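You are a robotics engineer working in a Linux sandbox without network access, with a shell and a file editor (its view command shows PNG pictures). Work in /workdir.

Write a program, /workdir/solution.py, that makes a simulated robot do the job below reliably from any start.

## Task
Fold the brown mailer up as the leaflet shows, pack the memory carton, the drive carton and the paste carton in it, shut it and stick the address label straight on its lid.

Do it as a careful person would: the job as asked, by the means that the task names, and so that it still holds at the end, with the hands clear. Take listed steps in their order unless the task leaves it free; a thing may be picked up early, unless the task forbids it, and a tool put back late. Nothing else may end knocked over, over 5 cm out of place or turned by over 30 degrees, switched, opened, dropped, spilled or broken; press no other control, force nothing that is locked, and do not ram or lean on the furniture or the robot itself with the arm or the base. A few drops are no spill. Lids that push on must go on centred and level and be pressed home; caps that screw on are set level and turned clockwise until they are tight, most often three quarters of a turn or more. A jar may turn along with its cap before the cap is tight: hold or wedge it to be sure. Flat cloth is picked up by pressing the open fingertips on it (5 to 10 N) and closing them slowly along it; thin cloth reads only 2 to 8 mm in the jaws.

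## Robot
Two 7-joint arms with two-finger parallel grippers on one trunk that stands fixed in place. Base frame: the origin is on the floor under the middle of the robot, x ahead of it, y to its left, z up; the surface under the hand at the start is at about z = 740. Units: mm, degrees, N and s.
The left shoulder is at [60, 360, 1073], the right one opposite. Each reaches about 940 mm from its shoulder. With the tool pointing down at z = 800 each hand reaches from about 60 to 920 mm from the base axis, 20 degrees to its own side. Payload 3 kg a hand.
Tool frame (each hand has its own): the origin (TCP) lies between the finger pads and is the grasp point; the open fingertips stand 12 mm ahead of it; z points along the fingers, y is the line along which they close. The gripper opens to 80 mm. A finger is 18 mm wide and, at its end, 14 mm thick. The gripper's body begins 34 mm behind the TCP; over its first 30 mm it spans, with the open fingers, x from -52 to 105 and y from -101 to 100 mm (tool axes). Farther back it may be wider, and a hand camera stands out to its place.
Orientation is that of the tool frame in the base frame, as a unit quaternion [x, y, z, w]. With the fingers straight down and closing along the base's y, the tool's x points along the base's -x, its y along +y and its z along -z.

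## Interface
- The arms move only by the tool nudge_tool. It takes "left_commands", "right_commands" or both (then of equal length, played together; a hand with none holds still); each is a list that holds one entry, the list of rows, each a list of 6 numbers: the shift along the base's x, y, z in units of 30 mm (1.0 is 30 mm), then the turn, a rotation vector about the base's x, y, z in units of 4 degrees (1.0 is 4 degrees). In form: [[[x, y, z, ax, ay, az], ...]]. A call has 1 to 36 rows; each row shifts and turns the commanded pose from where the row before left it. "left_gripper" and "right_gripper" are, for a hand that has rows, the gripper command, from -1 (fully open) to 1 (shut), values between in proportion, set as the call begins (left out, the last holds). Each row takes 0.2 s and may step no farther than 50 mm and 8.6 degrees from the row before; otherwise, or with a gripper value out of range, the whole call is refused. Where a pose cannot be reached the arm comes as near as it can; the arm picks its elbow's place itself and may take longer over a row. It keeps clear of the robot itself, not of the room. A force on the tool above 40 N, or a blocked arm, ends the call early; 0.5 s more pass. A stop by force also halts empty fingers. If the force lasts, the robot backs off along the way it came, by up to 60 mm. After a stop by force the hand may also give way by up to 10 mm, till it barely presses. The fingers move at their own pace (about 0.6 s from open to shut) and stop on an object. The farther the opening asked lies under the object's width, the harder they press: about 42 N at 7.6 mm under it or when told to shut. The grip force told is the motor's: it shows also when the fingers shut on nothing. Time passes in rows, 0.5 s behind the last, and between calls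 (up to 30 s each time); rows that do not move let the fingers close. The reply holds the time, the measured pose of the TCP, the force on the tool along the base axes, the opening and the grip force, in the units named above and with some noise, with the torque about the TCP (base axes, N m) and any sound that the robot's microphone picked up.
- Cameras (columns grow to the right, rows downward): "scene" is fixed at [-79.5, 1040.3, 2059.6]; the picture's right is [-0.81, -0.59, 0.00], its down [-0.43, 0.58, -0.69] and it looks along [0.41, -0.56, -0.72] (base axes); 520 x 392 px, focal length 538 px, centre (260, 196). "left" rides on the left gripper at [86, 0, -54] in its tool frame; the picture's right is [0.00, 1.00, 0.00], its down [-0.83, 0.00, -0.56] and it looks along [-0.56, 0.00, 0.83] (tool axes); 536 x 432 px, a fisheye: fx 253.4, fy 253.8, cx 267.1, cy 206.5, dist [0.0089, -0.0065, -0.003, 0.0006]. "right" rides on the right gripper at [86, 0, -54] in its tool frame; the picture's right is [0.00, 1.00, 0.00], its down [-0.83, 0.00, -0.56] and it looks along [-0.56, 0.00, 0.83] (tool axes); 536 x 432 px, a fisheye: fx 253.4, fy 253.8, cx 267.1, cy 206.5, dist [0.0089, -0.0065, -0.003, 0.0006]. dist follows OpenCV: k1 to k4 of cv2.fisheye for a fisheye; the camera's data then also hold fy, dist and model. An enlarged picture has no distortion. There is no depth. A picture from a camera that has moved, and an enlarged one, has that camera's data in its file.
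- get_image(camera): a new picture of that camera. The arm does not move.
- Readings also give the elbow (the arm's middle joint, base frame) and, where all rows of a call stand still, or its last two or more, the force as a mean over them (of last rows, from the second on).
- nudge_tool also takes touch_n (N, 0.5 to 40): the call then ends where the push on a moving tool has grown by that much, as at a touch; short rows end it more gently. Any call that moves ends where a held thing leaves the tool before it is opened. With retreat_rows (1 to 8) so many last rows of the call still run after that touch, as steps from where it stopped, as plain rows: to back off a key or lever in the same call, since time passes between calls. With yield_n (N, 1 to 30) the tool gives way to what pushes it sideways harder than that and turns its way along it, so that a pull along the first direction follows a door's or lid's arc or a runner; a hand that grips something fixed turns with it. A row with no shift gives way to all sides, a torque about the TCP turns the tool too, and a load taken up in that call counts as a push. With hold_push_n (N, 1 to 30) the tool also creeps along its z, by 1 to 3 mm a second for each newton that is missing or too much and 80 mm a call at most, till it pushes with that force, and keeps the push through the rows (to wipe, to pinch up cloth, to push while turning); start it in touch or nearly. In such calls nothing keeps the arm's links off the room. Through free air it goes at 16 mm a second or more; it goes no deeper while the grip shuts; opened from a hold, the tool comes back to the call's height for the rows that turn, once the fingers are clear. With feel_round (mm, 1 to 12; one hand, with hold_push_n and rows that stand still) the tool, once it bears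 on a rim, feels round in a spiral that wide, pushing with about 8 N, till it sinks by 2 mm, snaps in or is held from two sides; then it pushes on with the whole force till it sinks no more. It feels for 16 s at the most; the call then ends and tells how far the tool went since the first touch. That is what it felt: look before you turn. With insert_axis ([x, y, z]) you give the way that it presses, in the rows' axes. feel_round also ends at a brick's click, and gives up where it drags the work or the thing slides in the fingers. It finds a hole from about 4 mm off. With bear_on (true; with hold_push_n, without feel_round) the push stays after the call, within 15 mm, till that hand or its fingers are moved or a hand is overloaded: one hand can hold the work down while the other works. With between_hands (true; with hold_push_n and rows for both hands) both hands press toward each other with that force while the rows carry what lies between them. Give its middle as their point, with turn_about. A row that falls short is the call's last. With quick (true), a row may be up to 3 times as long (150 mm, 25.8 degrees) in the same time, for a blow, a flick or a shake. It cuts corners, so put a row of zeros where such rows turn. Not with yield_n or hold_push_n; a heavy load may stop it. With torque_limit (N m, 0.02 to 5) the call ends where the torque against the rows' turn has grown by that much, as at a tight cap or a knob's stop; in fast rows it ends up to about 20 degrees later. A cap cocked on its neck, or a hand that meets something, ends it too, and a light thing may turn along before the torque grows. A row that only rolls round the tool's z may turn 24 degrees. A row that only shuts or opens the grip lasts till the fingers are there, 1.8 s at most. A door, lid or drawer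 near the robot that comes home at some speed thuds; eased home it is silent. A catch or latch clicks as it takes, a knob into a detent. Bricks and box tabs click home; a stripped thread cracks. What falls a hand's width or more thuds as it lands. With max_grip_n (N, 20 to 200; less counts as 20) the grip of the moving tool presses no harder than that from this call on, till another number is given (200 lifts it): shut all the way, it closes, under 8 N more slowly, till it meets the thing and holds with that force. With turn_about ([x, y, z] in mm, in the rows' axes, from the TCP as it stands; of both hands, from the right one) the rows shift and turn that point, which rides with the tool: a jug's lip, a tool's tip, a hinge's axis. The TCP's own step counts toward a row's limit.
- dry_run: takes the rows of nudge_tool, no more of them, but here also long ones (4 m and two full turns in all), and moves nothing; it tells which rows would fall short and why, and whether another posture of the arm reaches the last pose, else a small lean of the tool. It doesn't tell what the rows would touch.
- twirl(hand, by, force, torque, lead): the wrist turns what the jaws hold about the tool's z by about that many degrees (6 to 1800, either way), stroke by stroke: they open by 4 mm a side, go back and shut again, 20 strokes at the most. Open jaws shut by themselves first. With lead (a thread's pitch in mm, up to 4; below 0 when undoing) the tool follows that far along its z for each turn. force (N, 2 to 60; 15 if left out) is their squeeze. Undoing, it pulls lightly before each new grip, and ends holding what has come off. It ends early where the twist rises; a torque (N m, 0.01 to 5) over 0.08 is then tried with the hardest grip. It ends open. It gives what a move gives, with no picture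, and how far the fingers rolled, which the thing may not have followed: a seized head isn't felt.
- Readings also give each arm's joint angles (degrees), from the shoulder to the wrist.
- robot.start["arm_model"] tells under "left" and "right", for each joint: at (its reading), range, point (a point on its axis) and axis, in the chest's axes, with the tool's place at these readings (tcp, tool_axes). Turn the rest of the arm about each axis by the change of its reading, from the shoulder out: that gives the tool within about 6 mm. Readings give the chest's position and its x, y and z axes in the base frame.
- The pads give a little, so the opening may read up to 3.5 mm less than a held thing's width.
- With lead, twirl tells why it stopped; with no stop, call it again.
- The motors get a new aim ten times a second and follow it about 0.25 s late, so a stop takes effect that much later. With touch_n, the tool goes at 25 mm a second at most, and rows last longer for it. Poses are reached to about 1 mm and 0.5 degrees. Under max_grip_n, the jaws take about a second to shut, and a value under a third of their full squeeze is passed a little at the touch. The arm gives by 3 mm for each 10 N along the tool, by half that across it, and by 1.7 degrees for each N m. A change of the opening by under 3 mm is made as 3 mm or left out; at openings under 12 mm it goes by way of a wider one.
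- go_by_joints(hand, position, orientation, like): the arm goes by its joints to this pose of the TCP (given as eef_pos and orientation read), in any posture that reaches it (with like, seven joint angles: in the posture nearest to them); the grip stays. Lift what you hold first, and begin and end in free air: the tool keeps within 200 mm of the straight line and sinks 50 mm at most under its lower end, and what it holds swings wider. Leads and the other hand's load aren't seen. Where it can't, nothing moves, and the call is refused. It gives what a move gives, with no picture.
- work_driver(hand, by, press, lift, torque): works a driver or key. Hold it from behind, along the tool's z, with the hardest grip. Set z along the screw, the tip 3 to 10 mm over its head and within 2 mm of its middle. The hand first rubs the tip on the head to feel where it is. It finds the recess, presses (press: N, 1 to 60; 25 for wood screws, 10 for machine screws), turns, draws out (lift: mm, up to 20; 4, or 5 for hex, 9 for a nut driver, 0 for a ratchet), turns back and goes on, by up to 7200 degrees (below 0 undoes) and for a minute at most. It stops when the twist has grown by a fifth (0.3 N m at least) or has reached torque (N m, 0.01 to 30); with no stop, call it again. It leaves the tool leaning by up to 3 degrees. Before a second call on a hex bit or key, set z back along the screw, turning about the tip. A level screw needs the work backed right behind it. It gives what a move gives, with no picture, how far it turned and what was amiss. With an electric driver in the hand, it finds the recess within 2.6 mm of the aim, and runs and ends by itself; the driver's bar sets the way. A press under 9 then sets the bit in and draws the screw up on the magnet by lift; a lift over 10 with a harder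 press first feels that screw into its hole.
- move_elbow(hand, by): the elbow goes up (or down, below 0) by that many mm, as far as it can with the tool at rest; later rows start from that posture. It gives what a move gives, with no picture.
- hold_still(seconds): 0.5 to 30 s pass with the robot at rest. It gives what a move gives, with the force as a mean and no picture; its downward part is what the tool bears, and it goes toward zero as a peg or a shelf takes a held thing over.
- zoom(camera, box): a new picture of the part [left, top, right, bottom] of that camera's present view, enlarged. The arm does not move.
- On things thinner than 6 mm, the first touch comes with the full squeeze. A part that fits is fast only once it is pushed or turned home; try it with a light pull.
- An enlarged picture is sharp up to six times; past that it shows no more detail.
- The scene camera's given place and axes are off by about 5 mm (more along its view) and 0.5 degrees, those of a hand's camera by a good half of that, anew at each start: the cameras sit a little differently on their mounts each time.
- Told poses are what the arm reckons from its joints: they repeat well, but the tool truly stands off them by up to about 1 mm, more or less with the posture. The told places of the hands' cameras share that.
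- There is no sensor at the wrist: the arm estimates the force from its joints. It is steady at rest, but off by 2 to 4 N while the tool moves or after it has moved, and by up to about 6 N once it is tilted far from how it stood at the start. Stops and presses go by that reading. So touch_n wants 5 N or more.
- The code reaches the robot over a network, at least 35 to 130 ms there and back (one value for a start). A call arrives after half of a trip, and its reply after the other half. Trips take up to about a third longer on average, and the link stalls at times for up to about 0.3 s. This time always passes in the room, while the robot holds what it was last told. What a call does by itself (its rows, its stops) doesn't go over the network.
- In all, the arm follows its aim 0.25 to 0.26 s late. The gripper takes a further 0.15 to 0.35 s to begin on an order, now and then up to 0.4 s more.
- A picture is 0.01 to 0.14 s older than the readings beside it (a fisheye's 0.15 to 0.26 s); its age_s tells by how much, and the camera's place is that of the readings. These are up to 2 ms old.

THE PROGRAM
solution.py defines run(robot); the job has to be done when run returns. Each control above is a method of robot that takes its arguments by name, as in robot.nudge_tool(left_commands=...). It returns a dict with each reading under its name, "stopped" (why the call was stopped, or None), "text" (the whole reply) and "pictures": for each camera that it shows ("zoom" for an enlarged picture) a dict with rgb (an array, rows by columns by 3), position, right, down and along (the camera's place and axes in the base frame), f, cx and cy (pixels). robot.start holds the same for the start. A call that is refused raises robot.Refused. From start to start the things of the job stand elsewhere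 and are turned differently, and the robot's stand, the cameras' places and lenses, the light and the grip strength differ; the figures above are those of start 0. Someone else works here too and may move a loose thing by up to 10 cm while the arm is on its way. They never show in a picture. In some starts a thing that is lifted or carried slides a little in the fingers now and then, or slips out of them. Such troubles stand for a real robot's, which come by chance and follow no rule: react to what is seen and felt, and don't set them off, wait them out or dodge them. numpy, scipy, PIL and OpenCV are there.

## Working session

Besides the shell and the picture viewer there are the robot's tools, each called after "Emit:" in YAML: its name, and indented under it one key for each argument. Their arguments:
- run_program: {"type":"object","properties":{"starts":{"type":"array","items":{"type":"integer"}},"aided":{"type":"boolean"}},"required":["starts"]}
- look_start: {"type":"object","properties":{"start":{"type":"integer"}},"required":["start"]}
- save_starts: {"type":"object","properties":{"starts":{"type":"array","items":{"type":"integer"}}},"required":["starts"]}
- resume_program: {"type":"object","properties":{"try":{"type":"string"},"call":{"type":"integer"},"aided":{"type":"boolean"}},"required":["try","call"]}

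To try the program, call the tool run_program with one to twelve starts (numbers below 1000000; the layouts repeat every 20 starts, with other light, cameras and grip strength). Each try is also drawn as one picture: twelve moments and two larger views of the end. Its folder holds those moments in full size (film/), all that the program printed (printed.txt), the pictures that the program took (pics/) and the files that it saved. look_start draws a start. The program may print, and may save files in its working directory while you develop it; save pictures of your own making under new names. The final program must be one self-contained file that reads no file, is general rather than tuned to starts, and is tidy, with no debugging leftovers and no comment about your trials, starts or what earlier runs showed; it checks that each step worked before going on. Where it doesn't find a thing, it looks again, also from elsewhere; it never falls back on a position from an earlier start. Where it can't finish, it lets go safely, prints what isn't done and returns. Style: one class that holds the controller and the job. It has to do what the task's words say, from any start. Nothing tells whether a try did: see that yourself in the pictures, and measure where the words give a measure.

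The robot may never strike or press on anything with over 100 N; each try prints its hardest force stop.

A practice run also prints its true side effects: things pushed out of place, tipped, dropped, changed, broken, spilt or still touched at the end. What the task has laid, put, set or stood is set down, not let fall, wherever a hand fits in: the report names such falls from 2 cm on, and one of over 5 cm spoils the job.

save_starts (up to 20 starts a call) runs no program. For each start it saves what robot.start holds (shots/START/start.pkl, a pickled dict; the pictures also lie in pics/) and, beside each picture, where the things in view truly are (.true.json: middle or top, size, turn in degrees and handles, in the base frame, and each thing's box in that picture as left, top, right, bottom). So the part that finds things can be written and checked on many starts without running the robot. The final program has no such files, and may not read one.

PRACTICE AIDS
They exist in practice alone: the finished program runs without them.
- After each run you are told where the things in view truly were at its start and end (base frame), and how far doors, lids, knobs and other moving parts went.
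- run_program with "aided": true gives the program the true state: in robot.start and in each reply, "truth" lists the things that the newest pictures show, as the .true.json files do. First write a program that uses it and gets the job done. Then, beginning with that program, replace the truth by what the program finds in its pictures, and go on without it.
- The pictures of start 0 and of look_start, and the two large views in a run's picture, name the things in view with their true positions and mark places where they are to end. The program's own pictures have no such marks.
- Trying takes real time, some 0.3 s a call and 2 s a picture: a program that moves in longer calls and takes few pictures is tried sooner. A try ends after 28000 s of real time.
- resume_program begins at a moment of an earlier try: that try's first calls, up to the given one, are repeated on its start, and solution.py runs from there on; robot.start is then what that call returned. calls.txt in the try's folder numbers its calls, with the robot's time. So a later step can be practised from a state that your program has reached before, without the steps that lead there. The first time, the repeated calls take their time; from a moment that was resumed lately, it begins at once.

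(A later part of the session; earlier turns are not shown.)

```bash
cd /workdir && cat src/d_job.py | head -420
```

```text
    # ---- Poses on the mailer ----

    def tcp(self, point, rotation):
        return self.placed(vec(*point), self.place), turn(Z, self.place[2]) @ rotation

    def tip(self, point, rotation):
        return self.tcp(vec(*point) - TIP * rotation[:, 2], rotation)

    def along(self, direction):
        return turn(Z, self.place[2]) @ direction

    def local(self, point):
        return (point - vec(*self.place[:2], TABLE)) @ turn(Z, self.place[2])

    def pin_pose(self, u, v, lean, height):
        return self.tip((u, v, 2 * HALF + polar(lean, 9)[1] + height), downward(np.sign(v) * 90, lean))

    def flap_pose(self, flap, side, angle, under=0, gap=0, up=0):
        """The shut fingertips at the free edge of a flap that stands at an angle, or so far under that edge."""
        (u, v), outward, length, camera, lean, aside = FLAPS[flap]
        narrow = outward == camera
        edge = polar(angle, length, -HALF) - polar(max(angle, 90 if narrow else 105), under)
        u, v = vec(u, v + (aside if under else 0)) + polar(outward, edge[0] + gap + (8 if narrow else 12.5))
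        return self.tip((u, side * v, HALF + edge[1] + up), downward(side * camera, np.interp(angle, (50, 100), (0, lean))))

    def flap_axis(self, flap, side, angle):
        """From the free edge of a flap toward its crease."""
        flat, up = polar(angle)
        return -self.along(vec(*polar(side * FLAPS[flap][1], flat), up))

    def front_pose(self, side, angle, radius=57):
        out, up = polar(angle, radius)
        return self.tcp((-56.5 - out, side * 65, HALF + up), turn(Y, angle - 90) @ downward(side * 90, 15))

    def ear_pose(self, side, angle, height=40):
        """One finger of the half-open hand behind a front ear."""
        out, back = polar(angle, 38, -HALF)
        return self.tip((back - 84.5 + np.interp(angle, (75, 105), (-18, 0)), side * (104 + out), height),
                        downward(side * 90, np.interp(angle, (-30, 75), (-6, 12))))

    def wing_grip(self, back, wing, bend=0, radius=47):
        """The jaws on the right wing, by which the back wall is first raised."""
        lid = rising(back + bend)
        flat, up = polar(wing)
        out = -flat * Y + up * rising(back + bend + 90)
        return self.tcp(vec(56.5, -87.5, HALF) + 68 * rising(back) + 66 * lid + radius * out, frame(-out, -lid))

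    def corner_pose(self, side, back, lid, away=0, slant=36, v=74, radius=93):
        """The jaws on a side edge of the lid."""
        up = rising(back + lid)
        c, s = polar(slant)
        fingers = -(c * side * Y + s * up)
        return self.tip(vec(56.5, side * v, HALF) + 68 * rising(back) + radius * up - away * fingers, frame(fingers, s * side * Y - c * up))

    def inner_grip(self, side, outer, inner, radius=52):
        """The jaws on an inner wall, given its slope and that of its outer wall."""
        v, z = vec(98, HALF) + polar(outer, 68.3) + polar(outer + (inner - outer) / 4, 6.8) + polar(inner, radius)
        return self.tcp((-6, side * v, z), turn(X, side * (inner - 90)) @ downward(180, 8))

    def straddle_pose(self, side, opening, v, z, lean):
        """The jaws over a side wall, with the edge of the outer pad at (v, z)."""
        v, z = vec(v, z) + polar(90 - lean, TIP, opening / 2)
        return self.tcp((-6, side * v, z), turn(X, -side * lean) @ downward(180, 8))

    def wing_pose(self, side, angle, radius=38, gap=0):
        """The shut fingers lie behind a wing of the upright lid."""
        rotation = frame(vec(0, *polar(15, -1)) * (1, side, 1), -Z)
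        normal, out = vec(*polar(side * angle), 0), vec(*polar(side * (angle + 90)), 0)
        gap += HALF + 9 * abs(rotation[:, 0] @ normal) + 14 * abs(rotation[:, 1] @ normal)
        return self.tip(LID_HINGE + (0, side * 87, 66) + radius * out + gap * normal, rotation)

    def tuck_grip(self, tuck, away=0, sink=0):
        """The right jaws on the side edge of the tuck flap of the upright lid."""
        position, rotation = self.corner_pose(-1, 90, 0, away, 15, 68, 151)
        rotation = rotation @ turn(Z, 180)
        ridge, bend = self.placed(LID_HINGE + LID_LENGTH * Z, self.place), turn(self.along(-Y), tuck)
        return ridge + bend @ (position - ridge) - sink * Z, bend @ rotation

    def tuck_pose(self, tuck, gap=0):
        """The front finger of the forked left hand lies on the tuck flap of the upright lid."""
        rotation, normal = turn(Y, FORK_LEAN) @ downward(90), rising(tuck)
        gap += HALF + 9 * abs(rotation[:, 0] @ normal) + 7 * abs(rotation[:, 1] @ normal)
        return self.tip(LID_HINGE + (0, 14, LID_LENGTH) + 43 * rising(90 + tuck) + gap * normal + 39 * rotation[:, 1], rotation)

    def fork_pose(self, lid, opening, lean=None, reach=61.7):
        """The jaws astride the ridge of lid and tuck; the rear fingertip lies on the lid, so far from the ridge."""
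        rotation = turn(Y, FORK_LEAN - lid if lean is None else lean) @ downward(90)
        point = LID_HINGE + 14 * Y + (LID_LENGTH - reach) * rising(90 + lid) + HALF * rising(lid)
        return self.tip(point - opening / 2 * rotation[:, 1], rotation)

    # ---- Holding the mailer ----

    def planar(self, hand):
        position, rotation = self.pose(hand)
        return vec(*(position + TIP * rotation[:, 2])[:2], bearing(rotation[:, 1]))

    def hold(self, hand, by):
        self.holder, self.held_by, self.anchor = hand, by, (self.planar(hand), self.place)

    def follow(self):
        """The mailer goes where the hand that holds it goes."""
        (then, place), now = self.anchor, self.planar(self.holder)
        change = wrap(now[2] - then[2])
        self.place = vec(*(now[:2] + polar(change, *(place - then)[:2])), wrap(place[2] + change))

    def hover(self, hand, pose, height, grip, folds=()):
        """Hops to pose() and looks at the mailer from there, again and again if it has been moved."""
        for _ in range(4):
            self.hop(hand, pose(), height, grip)
            if self.look(hand, folds=folds) < 12:
                return
            if self.held_by == 'pin':
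                break
        raise RuntimeError('the mailer has moved')

    def away(self, hand, height=180):
        """Takes a hand to its side of the mailer, from where it sees all of it."""
        heading = np.clip(self.place[2], -30, 30)
        position = self.placed(vec(60, SIDE[hand] * 255, height), (*self.place[:2], heading))
        self.hop(hand, (position, downward(heading + SIDE[hand] * 90)), height - 70)

    def bear(self, hand):
        """Sets the push of a pinning hand to 25 N."""
        self.shift(hand, (self.force(hand) - 25 * Z) * (0.4, 0.4, 0.36), 3)

    def pin(self, hand, u, v, lean):
        """Holds the blank down with both fingertips."""
        self.move(hand, [self.pin_pose(u, v, lean, 4)], 30)
        self.move(hand, [self.pin_pose(u, v, lean, -9)], 4)
        self.bear(hand)
        self.hold(hand, 'pin')

    def put_pin(self, hand, u, v, lean):
        self.hover(hand, lambda: self.pin_pose(u, v, lean, 100), 100, 80)
        self.pin(hand, u, v, lean)

    def renew_hold(self):
        """A force stop makes both hands give way."""
        if self.held_by == 'pin' and self.force(self.holder)[2] < 15:
            self.aim[self.holder] = self.pose(self.holder)
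            self.bear(self.holder)
            self.bear(self.holder)

    def release(self, away=70):
        hand = self.holder
        if self.held_by == 'pin':
            self.follow()
            self.move(hand, [(self.pose(hand)[0] + away * Z, self.aim[hand][1])], 35)
        else:
            self.grip(hand, 44)
            self.shift(hand, -away * self.aim[hand][1][:, 2])
        self.holder = self.held_by = None

    def clamp(self, hand, what, thickest=7):
        self.grip(hand, 0)
        if not 1.2 < self.opening(hand) < thickest:
            raise RuntimeError(f'the {what} is not in the jaws')

    # ---- Folding ----

    def loosen(self, hand, flap, side, force):
        """Pushes on the edge of a flat flap and lifts it, so that it stays open by a finger's width."""
        def pose(angle=0, gap=0, up=0):
            return self.flap_pose(flap, side, angle, 0, gap, up)

        self.move(hand, [pose(0, -14, 6)], 30)
        self.move(hand, [pose(0, -14)], 3)
        level = self.pose(hand)[0][2] - pose(up=2 * HALF)[0][2]
        self.move(hand, [pose(0, -14, 6), pose(0, 6, 6)], 10)
        for _ in range(4):
            self.renew_hold()
            low, pushing = pose(0, 6, level + 0.65), 0
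            if not self.play({hand: [shifted(low, 2 * Z), low, low]}, 8):
                error = self.pose(hand)[0][2] - low[0][2]
                if abs(error) > 0.8:
                    self.shift(hand, -error / 2 * Z)
                self.push(hand, self.flap_axis(flap, side, 0), force, [low] * 7)
                self.follow()
            if not self.reading['stopped']:
                pushing = self.push(hand, self.flap_axis(flap, side, 20), force,
                                    [pose(angle) for angle in (0, 1.5, 4, 7, 10, 14, 18, 22, 26, 30, 34, 38, 42, 42, 42)])
                self.follow()
            height = self.local(self.pose(hand)[0])[2] - 8
            clear = self.pose(hand)[0] - 7 * self.flap_axis(flap, side, 0) + 3 * Z, self.aim[hand][1]
            self.move(hand, [clear, pose(0, 0, 0.8 * height + 4), pose(0, 7, 0.4 * height + 4)])
            self.aim[hand] = self.pose(hand)[0], self.aim[hand][1]
            self.follow()
            if pushing > 3.5:
                return level
        raise RuntimeError(f'the {flap} does not come up')

    def bend(self, hand, flap, side, level, top, dwell, press=0):
        """Gets under a loosened flap and bends it far enough over for it to spring back to where it should stand."""
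        def pose(angle, under=11, gap=0, up=0):
            return self.flap_pose(flap, side, angle, under, gap, up)

        low = pose(0, 0.01, 5, level + 2.5)
        self.move(hand, [low], 20)
        self.push(hand, self.flap_axis(flap, side, 0), 8, [low] * 8)
        self.push(hand, self.flap_axis(flap, side, 10), 8, [pose(angle, 10) for angle in (9, 12, 16, 21, 27, 33, 39, 45, 51, 57)])
        if self.reading['stopped']:
            raise RuntimeError(self.reading['stopped'])
        self.follow()
        self.move(hand, [pose(angle) for angle in (*range(70, top, 8), top)], 13)
        for _ in range(3 if press else 0):
            self.push(hand, self.flap_axis(flap, side, 60), press, [self.aim[hand]] * 16)
            if not self.reading['stopped']:
                break
            self.renew_hold()
        self.wait(dwell)
        self.move(hand, [pose(angle) for angle in np.linspace(top, top / 2, 4)[1:]] + [pose(top / 2, 1, 12, 15)], 28)
        self.follow()

    def lift_flap(self, flap, side, force, top, dwell):
        hand, name = HAND[side], f'{HAND[side]} {flap}'
        self.renew_hold()
        self.hover(hand, lambda: self.flap_pose(flap, side, 0, 0, -14, 100), 100, 0, [name])
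        level = self.loosen(hand, flap, side, force) if self.folds[name] < 10 else 0
        self.bend(hand, flap, side, level, top, dwell)
        self.folds[name] = 0.56 * top

    def check_fold(self, hand, name, least):
        self.away(hand)
        self.look(hand, folds=[name])
        if self.folds[name] < least:
            raise RuntimeError(f'the {name} is not folded')

    def front_is_near(self):
        """Whether the front wall lies too near the right shoulder for that arm."""
        return np.linalg.norm(self.placed(-125 * X, self.place)[:2] - RIGHT_SHOULDER) < 340

    def raise_front(self):
        if self.folds['front'] > 70:
            return
        facing = 1 if abs(self.place[2]) < 90 else -1
        cramped = self.gaps(self.zone([oblong(40, 140, 0, facing * 172)]), self.feeder_rim(), self.place).min() < 12
        worker, holder = (LEFT, RIGHT) if cramped or self.front_is_near() or self.place[2] < -20 else (RIGHT, LEFT)
        side = SIDE[worker] * facing
        for _ in range(3):
            self.play({holder: self.winding(holder, self.pin_pose(60, -side * 38, 20, 90)),
                       worker: self.winding(worker, self.flap_pose('front', side, 0, 0, -14, 100))}, 48, 8.5, {holder: 80, worker: 0})
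            if self.look(LEFT, RIGHT) < 12:
                break
        self.pin(holder, 60, -side * 38, 20)
        if self.look(worker) > 12:
            raise RuntimeError('the mailer has moved')
        level = self.loosen(worker, 'front', side, 10) if self.folds['front'] < 10 else 0
        self.release(10)
        self.pin(holder, 120, -side * 42, 18)
        self.bend(worker, 'front', side, level, 134, 3, 26)
        self.folds['front'] = 86
        self.release(100)
        self.away(holder)
        self.check_fold(worker, 'front', 70)

    def take_front(self, side):
        hand = HAND[side]
        if self.holder == hand:
            return
        if self.holder:
            self.release()
        self.away(HAND[-side])
        self.hover(hand, lambda: self.front_pose(side, 86, 125), 110, 44)
        self.move(hand, [self.front_pose(side, 86)])
        self.clamp(hand, 'front wall')
        self.folds['front'] = 86
        self.hold(hand, 'front')

    def slide(self, route):
        """The hand that holds the mailer slides it through the places."""
        position, rotation = self.aim[self.holder]
        poses = [(self.placed(self.local(position), place) + Z, turn(Z, place[2] - self.place[2]) @ rotation) for place in route]
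        self.move(self.holder, poses[:-1] + [shifted(poses[-1], -Z)], 12, 4)
        self.follow()

    def carry_blank(self):
        self.take_front(1 if self.front_is_near() else -1)
        self.slide(self.work_place)

    def fold_front_ear(self, side):
        hand, name = HAND[side], f'{HAND[side]} front ear'
        self.take_front(-side)
        self.hover(hand, lambda: self.ear_pose(side, -32, 100), 100, 50)
        self.move(hand, [self.ear_pose(side, -32)], 30)
        self.move(hand, [self.ear_pose(side, angle) for angle in range(-10, 125, 12)], 20)
        self.move(hand, [self.tip((-51.3, side * 69, 40), turn(Y, -3) @ downward(side * 90, 12))] * 3, 8, grip=20)
        self.wait(3)
        self.move(hand, [self.ear_pose(side, angle) for angle in (122, 100, 85)] + [self.ear_pose(side, 85, 90)], 20, grip=50)
        self.folds[name] = 87
        self.check_fold(hand, name, 60)

    def pin_beside(self, side, u):
        """The hand on one side pins the lid's root while the other one works."""
        if (self.holder, self.held_by) != (HAND[side], 'pin'):
            if self.holder:
                self.release()
            self.away(HAND[-side])
            self.put_pin(HAND[side], u, side * 58, 10)

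    def fold_back_ear(self, side):
        self.pin_beside(-side, 100 if side > 0 else 135)
        self.lift_flap('back ear', side, 9, 150, 3)
        self.check_fold(HAND[side], f'{HAND[side]} back ear', 60)

    def raise_back(self):
        """Creases the back wall by way of the right wing, and ends with the right hand holding the lid upright."""
        if self.folds['back'] > 25:
            return
        if self.folds['right wing'] < 40:
            self.pin_beside(1, 135)
            self.lift_flap('wing', -1, 9, 105, 2)
            self.check_fold(RIGHT, 'right wing', 40)
            self.release()
        self.put_pin(LEFT, 0, 200, 5)
        self.rest(RIGHT, FROM_SIDE)
        self.hover(RIGHT, lambda: self.wing_grip(0, 62, radius=95), 100, 44)
        self.move(RIGHT, [self.wing_grip(0, 62)], 20)
        self.clamp(RIGHT, 'wing')
        self.move(RIGHT, [self.wing_grip(back, np.interp(back, (0, 80), (62, 0)), min(5, back / 2))
                          for back in (5, 10, 15, 20, 28, 36, 44, 52, 60, 68, 76, 84, 91)], 25, 8.5)
        self.wait(3)
        self.move(RIGHT, [self.wing_grip(back, np.interp(back, (44, 85), (25, 0)), 2) for back in range(84, 43, -8)], 28, 8.5)
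        self.folds.update({'back': 42, 'right wing': 24})
        self.grip(RIGHT, 76, 3)
        self.move(RIGHT, [self.corner_pose(-1, 42, 2, 0, 15, 124, 76), self.corner_pose(-1, 42, 2, 0, 34, 104, 88),
                          self.corner_pose(-1, 42, 2)], 20, 8)
        self.stand_lid()
        self.release(100)
        self.hold(RIGHT, 'lid')

    def stand_lid(self):
        """Takes the corner of the slanting lid, brings the back wall upright and stands it on the table."""
        self.clamp(RIGHT, 'lid')
        self.move(RIGHT, [self.corner_pose(-1, back, np.interp(back, (42, 60), (2, 10)))
                          for back in np.linspace(self.folds['back'], 88, 7)[1:]] + [self.corner_pose(-1, 89, 3)], 25, 8.5)
        self.press_down(RIGHT, 9)
        self.folds.update({'back': 89, 'lid': 3, 'right wing': 2})

    def take_lid(self, side):
        """The hand on one side takes the lid's corner, if need be from the other hand."""
        hand, other = HAND[side], self.holder
        if other == hand:
            return
        back, lid = (89, 2) if other else (self.folds['back'], self.folds['lid'])
        self.rest(hand, FROM_SIDE)
        self.hover(hand, lambda: self.corner_pose(side, back, lid, 70), 150, 50 if back > 75 else 76)
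        self.move(hand, [self.corner_pose(side, back, lid)], 20)
        if back < 75:
            self.stand_lid()
        else:
            self.clamp(hand, 'lid')
            if other:
                self.grip(other, 44)
            self.move(hand, [self.corner_pose(side, 89, 1)], 5)
            self.press_down(hand, 9)
            self.folds.update(back=90, lid=0)
        self.hold(hand, 'lid')
        if other:
            behind = self.corner_pose(-side, 89, 1, v=122, radius=74)
            spread = shifted(behind, self.along(40 * X))
            self.move(other, [self.corner_pose(-side, 89, 1, v=105, radius=100), behind, spread, spread, spread], 15)
            self.move(other, [behind, self.corner_pose(-side, 89, 1, 60, v=122, radius=74)])

    def crease_wall(self, side):
        """Raises a side wall by its inner wall, which leaves both standing half way."""
        hand = HAND[side]
        if self.folds[f'{hand} inner'] < 35:
            self.lift_flap('inner', side, 8, 112, 1)
        self.move(hand, [self.straddle_pose(side, 45, 230, 90, 22)], 30, grip=45)
        self.move(hand, [self.straddle_pose(side, 45, 205, 24, 22), self.inner_grip(side, 2, 66)], 15)
        self.grip(hand, 20)
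        self.clamp(hand, 'inner wall')
        self.folds.update({f'{hand} outer': 46, f'{hand} inner': 46})
        self.move(hand, [self.inner_grip(side, *slopes) for slopes in
                         ((12, 74), (24, 82), (35, 90), (50, 99), (60, 104), (70, 109), (80, 113), (90, 116))], 12)
        self.wait(3.5)
        self.move(hand, [self.inner_grip(side, *slopes) for slopes in ((75, 108), (60, 100), (50, 95))], 15)
        self.grip(hand, 58, 3)
        self.move(hand, [self.inner_grip(side, 50, 95, 100)])

    def seat_wall(self, side):
        """Pinches the doubled wall, presses its top flat with the palm and brings its tabs to the slots."""
        hand, pose = HAND[side], self.straddle_pose(side, 9, 99.4, 33, 0)
        self.play({hand: [pose] * 4}, grips={hand: 0})
        self.play({hand: [pose] * 3}, grips={hand: 12.5})
        self.push(hand, -Z, 27, [pose] * 9)
        if self.clicks < 2:
            self.play({hand: [self.aim[hand]] * 3}, grips={hand: 9})
        self.aim[hand] = self.pose(hand)
        self.play({hand: [self.aim[hand]] * 3}, grips={hand: 30})

    def fold_wall(self, side):
        hand = HAND[side]

        def jaws(opening, *path):
            return [self.straddle_pose(side, opening, *point) for point in path]

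        self.take_lid(-side)
        self.rest(hand)
        if self.folds[f'{hand} outer'] < 25:
            self.crease_wall(side)
        self.clicks = 0
        self.move(hand, jaws(58, (240, 120, 35), (215, 50, 45)), 30, grip=58)
        self.move(hand, jaws(58, (150, 38, 45)), 12)
        self.move(hand, jaws(58, (124, 44, 42), (110, 50, 34)), 10)
        self.move(hand, jaws(58, (100, 55, 25), (98.5, 52, 12)), 8)
        self.play({hand: jaws(40, (98.5, 46, 5), (98.5, 37, 0))}, 8, grips={hand: 40})
        self.play({hand: jaws(24, (99, 34, 0))}, 8, grips={hand: 24})
        self.seat_wall(side)
        for _ in range(2):
            if self.clicks >= 2:
                break
            self.play({hand: jaws(32, (99.4, 33, 5), (99.4, 32, 10), (99.4, 32, 10))}, 8, grips={hand: 32})
            self.push(hand, -Z, 22, jaws(32, *((99.4, 32, lean) for lean in (10, 10, 10, 10, 10, 10, 8, 6, 4, 2, 0, 0, 0, 0))))
            self.play({hand: jaws(26, (99.4, 33, 0)) * 2}, 6, grips={hand: 26})
            self.seat_wall(side)
        self.play({hand: [shifted(self.pose(hand), 6 * Z)] * 3}, 4, grips={hand: 40})
        self.shift(hand, 70 * Z, 25)
        self.folds.update({f'{hand} outer': 90, f'{hand} top': 90, f'{hand} inner': 90,
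```

```bash
cd /workdir && sed -n 420,830p src/d_job.py
```

```text
        self.folds.update({f'{hand} outer': 90, f'{hand} top': 90, f'{hand} inner': 90,
                           f'{hand} front ear': 90, f'{hand} back ear': 90, 'front': 88})
        self.move(hand, [self.tcp((-25, side * 130, 140), self.aim[hand][1]), self.tcp((-25, side * 260, 160), self.aim[hand][1])], 45)
        self.away(hand)
        self.look(hand, folds=[f'{hand} outer'])
        if self.folds[f'{hand} outer'] < 75:
            self.folds.update({f'{hand} outer': 50, f'{hand} top': 45, f'{hand} inner': 45})
            raise RuntimeError(f'the {hand} wall has not latched')

    # ---- Cartons ----

    def seek(self, hand, find, place):
        """Finds a thing near its last place, else from higher up and from elsewhere."""
        views = []
        for x, y, z in [(None, None, None), (*place[:2], 1010), (450, SIDE[hand] * 250, 1080), (650, SIDE[hand] * 250, 1050), (500, 0, 1080)]:
            if x:
                self.play({hand: [shifted(self.aim[hand], Z * max(1010 - self.aim[hand][0][2], 0))]}, 48)
                self.play({hand: self.winding(hand, (vec(min(x, 750), y, z), downward(180, -15)))}, 48, 8.5, {hand: 80})
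            views = views[-1:] + [self.picture(hand)]
            found, score = find(views, place, 320 if x else 115)
            if score > 0.5:
                return found
        raise RuntimeError('a thing is not found')

    def carton_pose(self, name, place):
        """The grip on the upper half of a carton; far from the shoulder the hand leans."""
        outward = place[:2] - RIGHT_SHOULDER
        lean = np.interp(np.linalg.norm(outward), (REACH, REACH + 80), (0, 20))
        rotation = turn(vec(*polar(bearing(outward) - 90), 0), lean) @ downward(wrap(2 * (place[2] + 110)) / 2 - 110, 5)
        return vec(*place[:2], TABLE + CARTONS[name][0][2] - 8) - TIP * rotation[:, 2], rotation

    def round_lid(self, pose, height, grip=None):
        """Hops to a pose on the right of the mailer, by way of the lane that is clear of the upright lid."""
        start, end = self.local(self.aim[RIGHT][0]), self.local(pose[0])
        if self.folds['back'] > 25 and min(start[0], end[0]) < 160 and max(start[0], end[0]) > 0:
            for (u, v, _), rotation in ((start, self.aim[RIGHT][1]), (end, pose[1])):
                if v > -265:
                    self.hop(RIGHT, (self.placed(vec(u, -265, height + TIP), self.place), rotation), height, grip)
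        self.hop(RIGHT, pose, height, grip)

    def pick(self, name):
        width = CARTONS[name][0][1]

        def find(views, guess, span):
            return self.find_carton(views, name, guess, span)

        for _ in range(4):
            before = self.cartons[name]
            self.round_lid(shifted(self.carton_pose(name, before), 70 * Z), 78, width + 22)
            self.cartons[name] = self.seek(RIGHT, find, before)
            if np.linalg.norm(self.carton_pose(name, self.cartons[name])[0] + 70 * Z - self.aim[RIGHT][0]) < 15:
                break
        pose = self.carton_pose(name, self.cartons[name])
        self.move(RIGHT, self.winding(RIGHT, shifted(pose, 22 * Z)), grip=width + 22)
        self.move(RIGHT, [pose], 8, touch_n=20)
        self.grip(RIGHT, 0, 3, max_grip_n=20)
        if abs(self.opening(RIGHT) - width + 1) > 3.5:
            raise RuntimeError(f'the {name} carton is not in the jaws')
        self.carried = name

    def set_down(self, pose):
        self.move(RIGHT, [shifted(pose, 12 * Z)], 20)
        self.play({RIGHT: [pose]}, 5, touch_n=8)
        opening = CARTONS[self.carried][0][1] + 5
        self.carried = None
        self.grip(RIGHT, opening, max_grip_n=200)
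        self.shift(RIGHT, 70 * Z, 30)

    def park(self, name, place):
        """Puts a carton where it is out of the way."""
        self.pick(name)
        (position, rotation), before = self.aim[RIGHT], self.cartons[name]
        camera = bearing(rotation[:, 0])
        change = wrap(2 * (camera + place[2] - before[2] + 110)) / 2 - 110 - camera
        pose = self.placed(position - vec(*before[:2], TABLE), (*place[:2], change)), turn(Z, change) @ rotation
        self.hop(RIGHT, shifted(pose, 30 * Z), 36)
        self.set_down(pose)
        self.cartons[name] = self.seek(RIGHT, lambda views, guess, span: self.find_carton(views, name, guess, span), place)
        if np.linalg.norm(self.cartons[name][:2] - place[:2]) > 15:
            raise RuntimeError(f'the {name} carton is not where it was put')

    def packed(self, name, view):
        """Whether the carton's colour shows through the opening of the box."""
        spots = np.stack(np.meshgrid(np.arange(-50, 51, 4.0), np.arange(-86, 87, 4.0), [19.0]), -1).reshape(-1, 3)
        pixels = self.project(view, self.placed(spots, self.place))
        return 16 * (self.sample(view[name], pixels) * self.sample(view['seen'], pixels, 0) > 0.5).sum() > 400

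    def pack(self, name):
        _, v, roll = CARTONS[name]
        rotation = turn(X, roll) @ downward(180, 5)
        if self.holder:
            self.release()
        self.move(LEFT, [self.tcp((40, 260, 230), downward(90, 45))], 40, 8)
        self.rest(RIGHT)
        self.pick(name)
        self.round_lid(self.tcp((-25, -265, 50), rotation), 36)
        self.move(RIGHT, [self.tcp((-25, -260, 112), rotation)], 35)
        self.look(LEFT, RIGHT)
        self.move(RIGHT, [self.tcp((-25, -260, 112), rotation), self.tcp((-25, v, 112), rotation)], 35)
        if self.look(RIGHT) > 12:
            raise RuntimeError('the mailer has moved')
        self.move(RIGHT, [self.tcp((-4, v, 112), rotation), self.tip((-1, v, 85), rotation)], 20)
        self.set_down(self.tip((-1, v, 27.5), rotation))
        self.move(RIGHT, [self.tcp((-25, v, 125), downward(180, 5))], 30)
        inside = self.packed(name, self.picture(RIGHT))
        self.move(RIGHT, [self.tcp((-25, -265, 125), downward(180, 5))], 48)
        if not inside:
            raise RuntimeError(f'the {name} carton is not in the box')

    # ---- Shutting ----

    def carry_box(self):
        """Slides the packed box by its right wall."""
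        goal = self.box_place()
        if self.distance(self.place, goal) > 25:
            self.hover(RIGHT, lambda: shifted(self.straddle_pose(-1, 36, 112.6, 110, 0), self.along(-20 * X)), 110, 36)
            self.move(RIGHT, [self.straddle_pose(-1, 36, 112.6, z, 0) for z in (90, 50)], 20)
            self.clamp(RIGHT, 'side wall', 14)
            self.hold(RIGHT, 'wall')
            self.slide(self.route(goal, (0, 0)))
            self.release()

    def fold_wing(self, side):
        """One hand holds the upright lid by the top of its tuck flap, near the wing that the other one folds."""
        hand, other, name = HAND[side], HAND[-side], f'{HAND[side]} wing'

        def top(height):
            return self.tcp(LID_HINGE + (0, side * 35, height), downward(-side * 90))

        self.rest(other, HIGH_ELBOW)
        self.rest(hand, FROM_SIDE)
        self.hover(other, lambda: top(225), 280, 60)
        self.move(other, [top(160)], 20)
        self.clamp(other, 'tuck flap')
        self.hold(other, 'tuck')
        self.move(hand, [shifted(self.wing_pose(side, 0, 130, 20), 70 * Z), shifted(self.wing_pose(side, 0, 60, 20), 45 * Z)], 45, 8.5, 0)
        self.move(hand, [self.wing_pose(side, 0, gap=20)] + [self.wing_pose(side, angle) for angle in range(0, 91, 15)], 20)
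        self.move(hand, [self.wing_pose(side, angle) for angle in range(104, 161, 14)], 12)
        self.wait(2)
        self.move(hand, [self.wing_pose(side, angle) for angle in (140, 120, 100, 85)] + [self.wing_pose(side, 85, gap=50)])
        self.folds[name] = 88
        self.move(hand, [self.wing_pose(side, 85, gap=90)], 40)
        self.release()
        self.look(LEFT, RIGHT, folds=[name])
        if self.folds[name] < 65:
            raise RuntimeError(f'the {name} is not folded')

    def fork_lid(self):
        """The right hand bends the tuck flap over, and the left one takes lid and flap between its open fingers."""
        self.rest(RIGHT, CAMERA_UP)
        self.hop(LEFT, self.tuck_pose(75, 70), 270, 64)
        self.move(RIGHT, [self.tuck_grip(0, 70)], 30, grip=40)
        self.move(RIGHT, [self.tuck_grip(0)], 20)
        self.clamp(RIGHT, 'tuck flap')
        self.press_down(RIGHT, 6)
        self.move(RIGHT, [self.tuck_grip(tuck, sink=0.5) for tuck in np.linspace(0, 75, 9)], 12)
        self.move(LEFT, [self.tuck_pose(75, 15)], 20)
        self.move(LEFT, [self.tuck_pose(75, 1)], 6)
        self.grip(RIGHT, 13, 3)
        self.aim[RIGHT] = self.pose(RIGHT)
        self.shift(RIGHT, -75 * self.aim[RIGHT][1][:, 2], 20)
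        self.move(LEFT, [self.tuck_pose(tuck) for tuck in (82, 88, 95, 102)] + [self.fork_pose(0, 64)], 6)
        self.shift(RIGHT, self.along(-110 * Y), 45)
        self.rest(RIGHT, FROM_SIDE)
        self.move(RIGHT, [self.tcp((0, -230, 170), downward(-90, 60))], 40, 8.5, 80)

    def shut_lid(self):
        self.fork_lid()
        self.move(LEFT, [self.fork_pose(lid, 64) for lid in range(8, 41, 8)], 10, 4)
        for opening in (54, 48, 42):
            self.move(LEFT, [self.fork_pose(42, opening)] * 3, grip=opening)
            self.move(LEFT, [self.fork_pose(lid, opening) for lid in (48, 54, 59, 63)], 8, 4)
            if self.force(LEFT)[2] < 11:
                break
            self.move(LEFT, [self.fork_pose(lid, opening) for lid in (54, 42)], 8, 4)
        else:
            raise RuntimeError('the tuck flap does not go in')
        self.move(LEFT, [self.fork_pose(63.5, 67), self.fork_pose(64, 80), self.fork_pose(64, 80)], grip=80)
        self.move(LEFT, [self.fork_pose(lid, 80, np.interp(lid, (64, 85), (FORK_LEAN - 64, 0))) for lid in (69, 74, 80, 85, 88)], 4)
        self.shift(LEFT, 40 * Z, 25)
        self.folds.update(lid=84, tuck=95)
        self.look(RIGHT, folds=['lid'])
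        if self.folds['lid'] < 70:
            raise RuntimeError('the tuck flap is not in the box')
        self.move(LEFT, [self.tcp((-32, 0, 120), downward(90))], grip=0)
        self.move(LEFT, [self.tcp((-32, 0, 88), downward(90))], 8)
        self.press_down(LEFT, 15)
        self.move(LEFT, [shifted(self.pose(LEFT), 80 * Z)])
        self.folds.update(lid=91, tuck=88)
        self.away(LEFT)
        self.look(LEFT, RIGHT, folds=['lid'])
        if self.folds['lid'] < 85:
            raise RuntimeError('the lid is not shut')

    # ---- Label ----

    @staticmethod
    def slanted(heading, tip, pitch):
        """The jaws open up and down and point along the heading, down by the pitch."""
        rotation = turn(Z, heading) @ frame(rising(-pitch), -Y)
        return tip - TIP * rotation[:, 2], rotation

    def take_label(self):
        def find(views, guess, span):
            return self.find_label(views, guess, (span, span, 60 if span < 200 else 175))

        def pose(forward, up):
            return self.slanted(self.label[2], self.placed(vec(forward - 42.5, 0, LABEL_HEIGHT + up), self.label), 40)

        self.rest(LEFT, HIGH_ELBOW)
        for _ in range(4):
            before = self.label
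            self.hop(LEFT, (self.placed(vec(0, 0, LABEL_HEIGHT + 110), before), downward(before[2] + 180)), 170, 80)
            self.label = self.seek(LEFT, find, before)
            if self.distance(before, self.label) < 15:
                break
        path = [pose(*point) for point in ((-30, 130), (-28, 70), (-25, 12), (17.5, 12), (34, 70), (20, 140))]
        self.swing(LEFT, path[0], self.posture_for(LEFT, path))
        self.move(LEFT, [pose(-25, 12)], grip=50)
        self.move(LEFT, [pose(17.5, 12)], 10)
        self.grip(LEFT, 0, 5)
        self.move(LEFT, [pose(20, 25), pose(28, 50), pose(34, 70)], 6)
        self.move(LEFT, path[-1:])
        self.carried = 'label'

    def label_pose(self, end, middle, up=0, slip=(0, 0, 0)):
        """The left hand's pose when the label's free third and its middle third slope by so much.

        The slip tells how the label sits in the jaws: shifted to the camera's side, farther out, and turned.
        """
        u, z = vec(42.5, 70.4 + up) + polar(180 - end, 28.3) + polar(180 - middle, 28.3) + polar(180 - LABEL_PITCH, 21.5)
        position, rotation = self.slanted(self.place[2], self.placed(vec(u, LABEL_V, z), self.place), LABEL_PITCH)
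        turned = rotation @ turn(Y, -slip[2])
        return position + TIP * rotation[:, 2] - turned @ (slip[0], 0, slip[1] + TIP), turned

    def label_slip(self):
        """Measures with the right camera how the label sits in the left jaws."""
        position, rotation = self.pose(LEFT)
        face = self.outline([(x, 0, z) for z, x in oblong(-7, 78, -30, 30)], 3)

        def shape(values, view):
            hanging = face @ (turn(Y, values[2]) @ turn(X, values[3])).T + (values[0], 0, values[1] + TIP)
            return [hanging @ rotation.T + position]

        view = self.picture(RIGHT)
        view['seen'] = view['round']
        values, agree, _ = max((self.fit([view], 'light', shape, (0, 0, skew, 0), (6, 6, 10, 6)) for skew in (0, -12, 12)), key=lambda fit: fit[1])
        if agree < 0.4:
            self.carried = None
            raise RuntimeError('the label is not in the jaws')
        return values[:3]

    def dab_pose(self, u, up, lean):
        rotation = downward(-20 if lean else 0, lean)
        return self.tip(vec(u, LABEL_V, 70.2 + up) - (9 if lean else 0) * rotation[:, 0], rotation)

    def stick_label(self):
        """Lays the label's free end on the lid, holds it there while the jaws let go, and presses it all down."""
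        if not self.carried:
            self.take_label()
        self.rest(RIGHT, HIGH_ELBOW)
        self.swing(LEFT, self.label_pose(LABEL_PITCH, LABEL_PITCH, 110), [24, -3, 18, 142, -70, 26, -168])
        self.move(RIGHT, [self.tcp((100, -260, 220), downward(-45, 20))], 45, 8.5, 80)
        self.look(RIGHT)
        self.move(LEFT, [self.label_pose(LABEL_PITCH + 5, LABEL_PITCH + 3, 25)], 20)
        self.move(RIGHT, [self.tcp((165, -200, 190), downward(-30, 20)), self.tcp((165, -60, 190), downward(-15, 20))], 40, 8.5)
        self.look(RIGHT)
        slip = self.label_slip()
        self.move(LEFT, [self.label_pose(LABEL_PITCH + 5, LABEL_PITCH + 3, up, slip) for up in (15, 0)]
                  + [self.label_pose(LABEL_PITCH * (1 - share), LABEL_PITCH * (1 - share / 1.5), 0, slip) for share in np.linspace(0, 1, 6)], 5)
        self.move(LEFT, [self.label_pose(0, 8, 0, slip), self.label_pose(0, 0, 0, slip)], 3)
        self.move(RIGHT, [self.dab_pose(70, 45, 50), self.dab_pose(30, 14, 50), self.dab_pose(8, 3, 50)], 15, grip=0)
        self.press_down(RIGHT, 12, 7)
        self.carried = None
        upper = self.aim[LEFT][1][:, 1] * np.sign(self.aim[LEFT][1][2, 1])
        self.move(LEFT, [shifted(self.aim[LEFT], upper * rise) for rise in (3, 7, 7)], grip=14)
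        self.shift(LEFT, self.along(-21 * X), 2)
        self.shift(LEFT, self.along(vec(-30, 0, 10)), 6)
        self.shift(LEFT, self.along(vec(0, 200, 60)), 40)
        self.move(RIGHT, [shifted(self.pose(RIGHT), 30 * Z), self.dab_pose(30, 40, 0)], spin=8)
        for u in (30, 1, -28):
            self.move(RIGHT, [self.dab_pose(u, 20, 0), self.dab_pose(u, 2, 0)], 8)
            self.press_down(RIGHT, 10, 6)
            self.aim[RIGHT] = self.pose(RIGHT)
            self.shift(RIGHT, 20 * Z)
        self.shift(RIGHT, 110 * Z)

    def check_label(self):
        face = self.outline([(*p, 70.7) for p in oblong(-42.5, 42.5, -30, 30)], 3)
        self.look(RIGHT)
        values, agree, _ = self.fit([self.picture(RIGHT)], 'light', lambda values, view: [self.placed(face, values)],
                                    (*self.placed(vec(0, LABEL_V, 0), self.place)[:2], self.place[2]), (8, 8, 8))
        if agree < 0.6 or abs(wrap(values[2] - self.place[2])) > 5:
            raise RuntimeError('the label is not seen straight on the lid')

    # ---- The job ----

    def view_from(self, centre, x, y, z, camera, lean=0):
        """Views from both hands, which stand on either side of a point."""
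        self.play({hand: self.winding(hand, (vec(centre[0] + x, centre[1] + side * y, z), downward(side * camera, lean)))
                   for side, hand in HAND.items()}, 48, 8.5, dict.fromkeys(SIDE, 80))
        return [self.picture(hand) for hand in SIDE]

    def survey(self):
        """Finds the blank, the cartons, the label and the free part of the table."""
        for x, z in ((480, 1080), (620, 1080), (380, 1050)):
            views = self.view_from((0, 0), x, 200, z, 180, -15)
            place, score = self.find_mailer(views, (500, 50, 0), (260, 330, 175))
            if score > 0.5:
                views += self.view_from(place, 50, 170, 990, 90) + self.view_from(place, 130, 150, 960, 45)
                self.place, agree = self.calibrate(views, place)
                if agree > 0.55:
                    break
        else:
            raise RuntimeError('the mailer is not found')
        self.label, score = self.find_label(views[0::2], (620, self.place[1] + 300, 0), (280, 300, 60))
        if score < 0.5:
            self.label = self.seek(LEFT, lambda views, guess, span: self.find_label(views, guess, (span, span, 175)), self.label)
        self.rest(LEFT)
        for name in CARTONS:
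            place, score = self.find_carton(views[1::2], name, (540, self.place[1] - 230, 0), 330)
            self.cartons[name] = place if score > 0.5 else \
                self.seek(RIGHT, lambda views, guess, span: self.find_carton(views, name, guess, span), place)
        self.map_table(views)

    def let_go(self, keep_lid=False):
        """Puts down a carton, opens the jaws and takes the hands up and aside."""
        if self.carried in CARTONS and self.opening(RIGHT) > 10:
            self.aim[RIGHT] = self.pose(RIGHT)
            self.round_lid(shifted(self.carton_pose(self.carried, self.cartons[self.carried]), 30 * Z), 100)
            self.set_down(self.carton_pose(self.carried, self.cartons[self.carried]))
        if self.carried in CARTONS:
            self.carried = None
        if not (keep_lid and self.held_by == 'lid' and 1.2 < self.opening(self.holder) < 7):
            self.holder = self.held_by = None
        free = [hand for hand in SIDE if hand != self.holder and not (hand == LEFT and self.carried)]
        for hand in free:
            self.aim[hand] = self.pose(hand)
            self.play({hand: [self.aim[hand]] * 3}, grips={hand: min(self.opening(hand) + 26, 80)}, max_grip_n=200)
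            self.play({hand: [shifted(self.pose(hand), -80 * self.aim[hand][1][:, 2])]})
        for hand in free:
            self.rest(hand)
        return free

    def recover(self, folds):
        free = self.let_go(keep_lid=True)
        if self.place is not None:
            for hand in free:
                self.away(hand, 230)
            self.look(*free, folds=folds)

    def attempt(self, what, step, *arguments, folds=(), tries=3):
        """Does a step; when it fails, steps back, looks at the folds that it concerns and tries again."""
        for count in range(1, tries + 1):
            try:
                if count > 1:
                    self.recover(folds)
                return step(*arguments)
            except RuntimeError as error:
                if count == tries:
                    raise RuntimeError(f'{what}: {error}') from None
                print(f'Trying again to {what}: {error}')

    def make_room(self):
        route, parks, _ = self.plan()
        for name, place in parks.items():
            self.rest(RIGHT)
            self.attempt(f'move the {name} carton aside', self.park, name, place)
        self.work_place = route
        self.rest(RIGHT)

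    def steps(self):
        yield 'find the things', self.survey, (), ()
        yield 'make room', self.make_room, (), ()
        yield 'raise the front wall', self.raise_front, (), ['front']
        yield 'slide the blank to where there is room', self.carry_blank, (), ['front']
        for side, name in HAND.items():
            yield f'fold the {name} front ear', self.fold_front_ear, (side,), [f'{name} front ear']
        for side, name in HAND.items():
            yield f'fold the {name} back ear', self.fold_back_ear, (side,), [f'{name} back ear']
        yield 'raise the back wall', self.raise_back, (), ['back', 'right wing']
        for side, name in HAND.items():
            yield f'fold the {name} wall', self.fold_wall, (side,), ()
        for name in CARTONS:
            yield f'pack the {name} carton', self.pack, (name,), ()
        yield 'slide the box within reach of both arms', self.carry_box, (), ()
        for side, name in HAND.items():
            yield f'fold the {name} wing', self.fold_wing, (side,), [f'{name} wing']
        yield 'shut the lid', self.shut_lid, (), ['lid', 'tuck']
        yield 'stick the label on', self.stick_label, (), ()
        yield 'check the label', self.check_label, (), ()

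    def work(self):
        steps = list(self.steps())
        for index, (what, step, arguments, folds) in enumerate(steps):
            try:
                self.attempt(what, step, *arguments, folds=folds)
            except RuntimeError as error:
                print(f'Gave up: {error}. Not done: ' + '; '.join(entry[0] for entry in steps[index:]) + '.')
                try:
                    self.let_go()
                except RuntimeError as error:
                    print(f'The hands could not be cleared: {error}')
                return
        print('The mailer is folded, packed, shut and labelled.')


def run(robot):
    MailerJob(robot).work()
```

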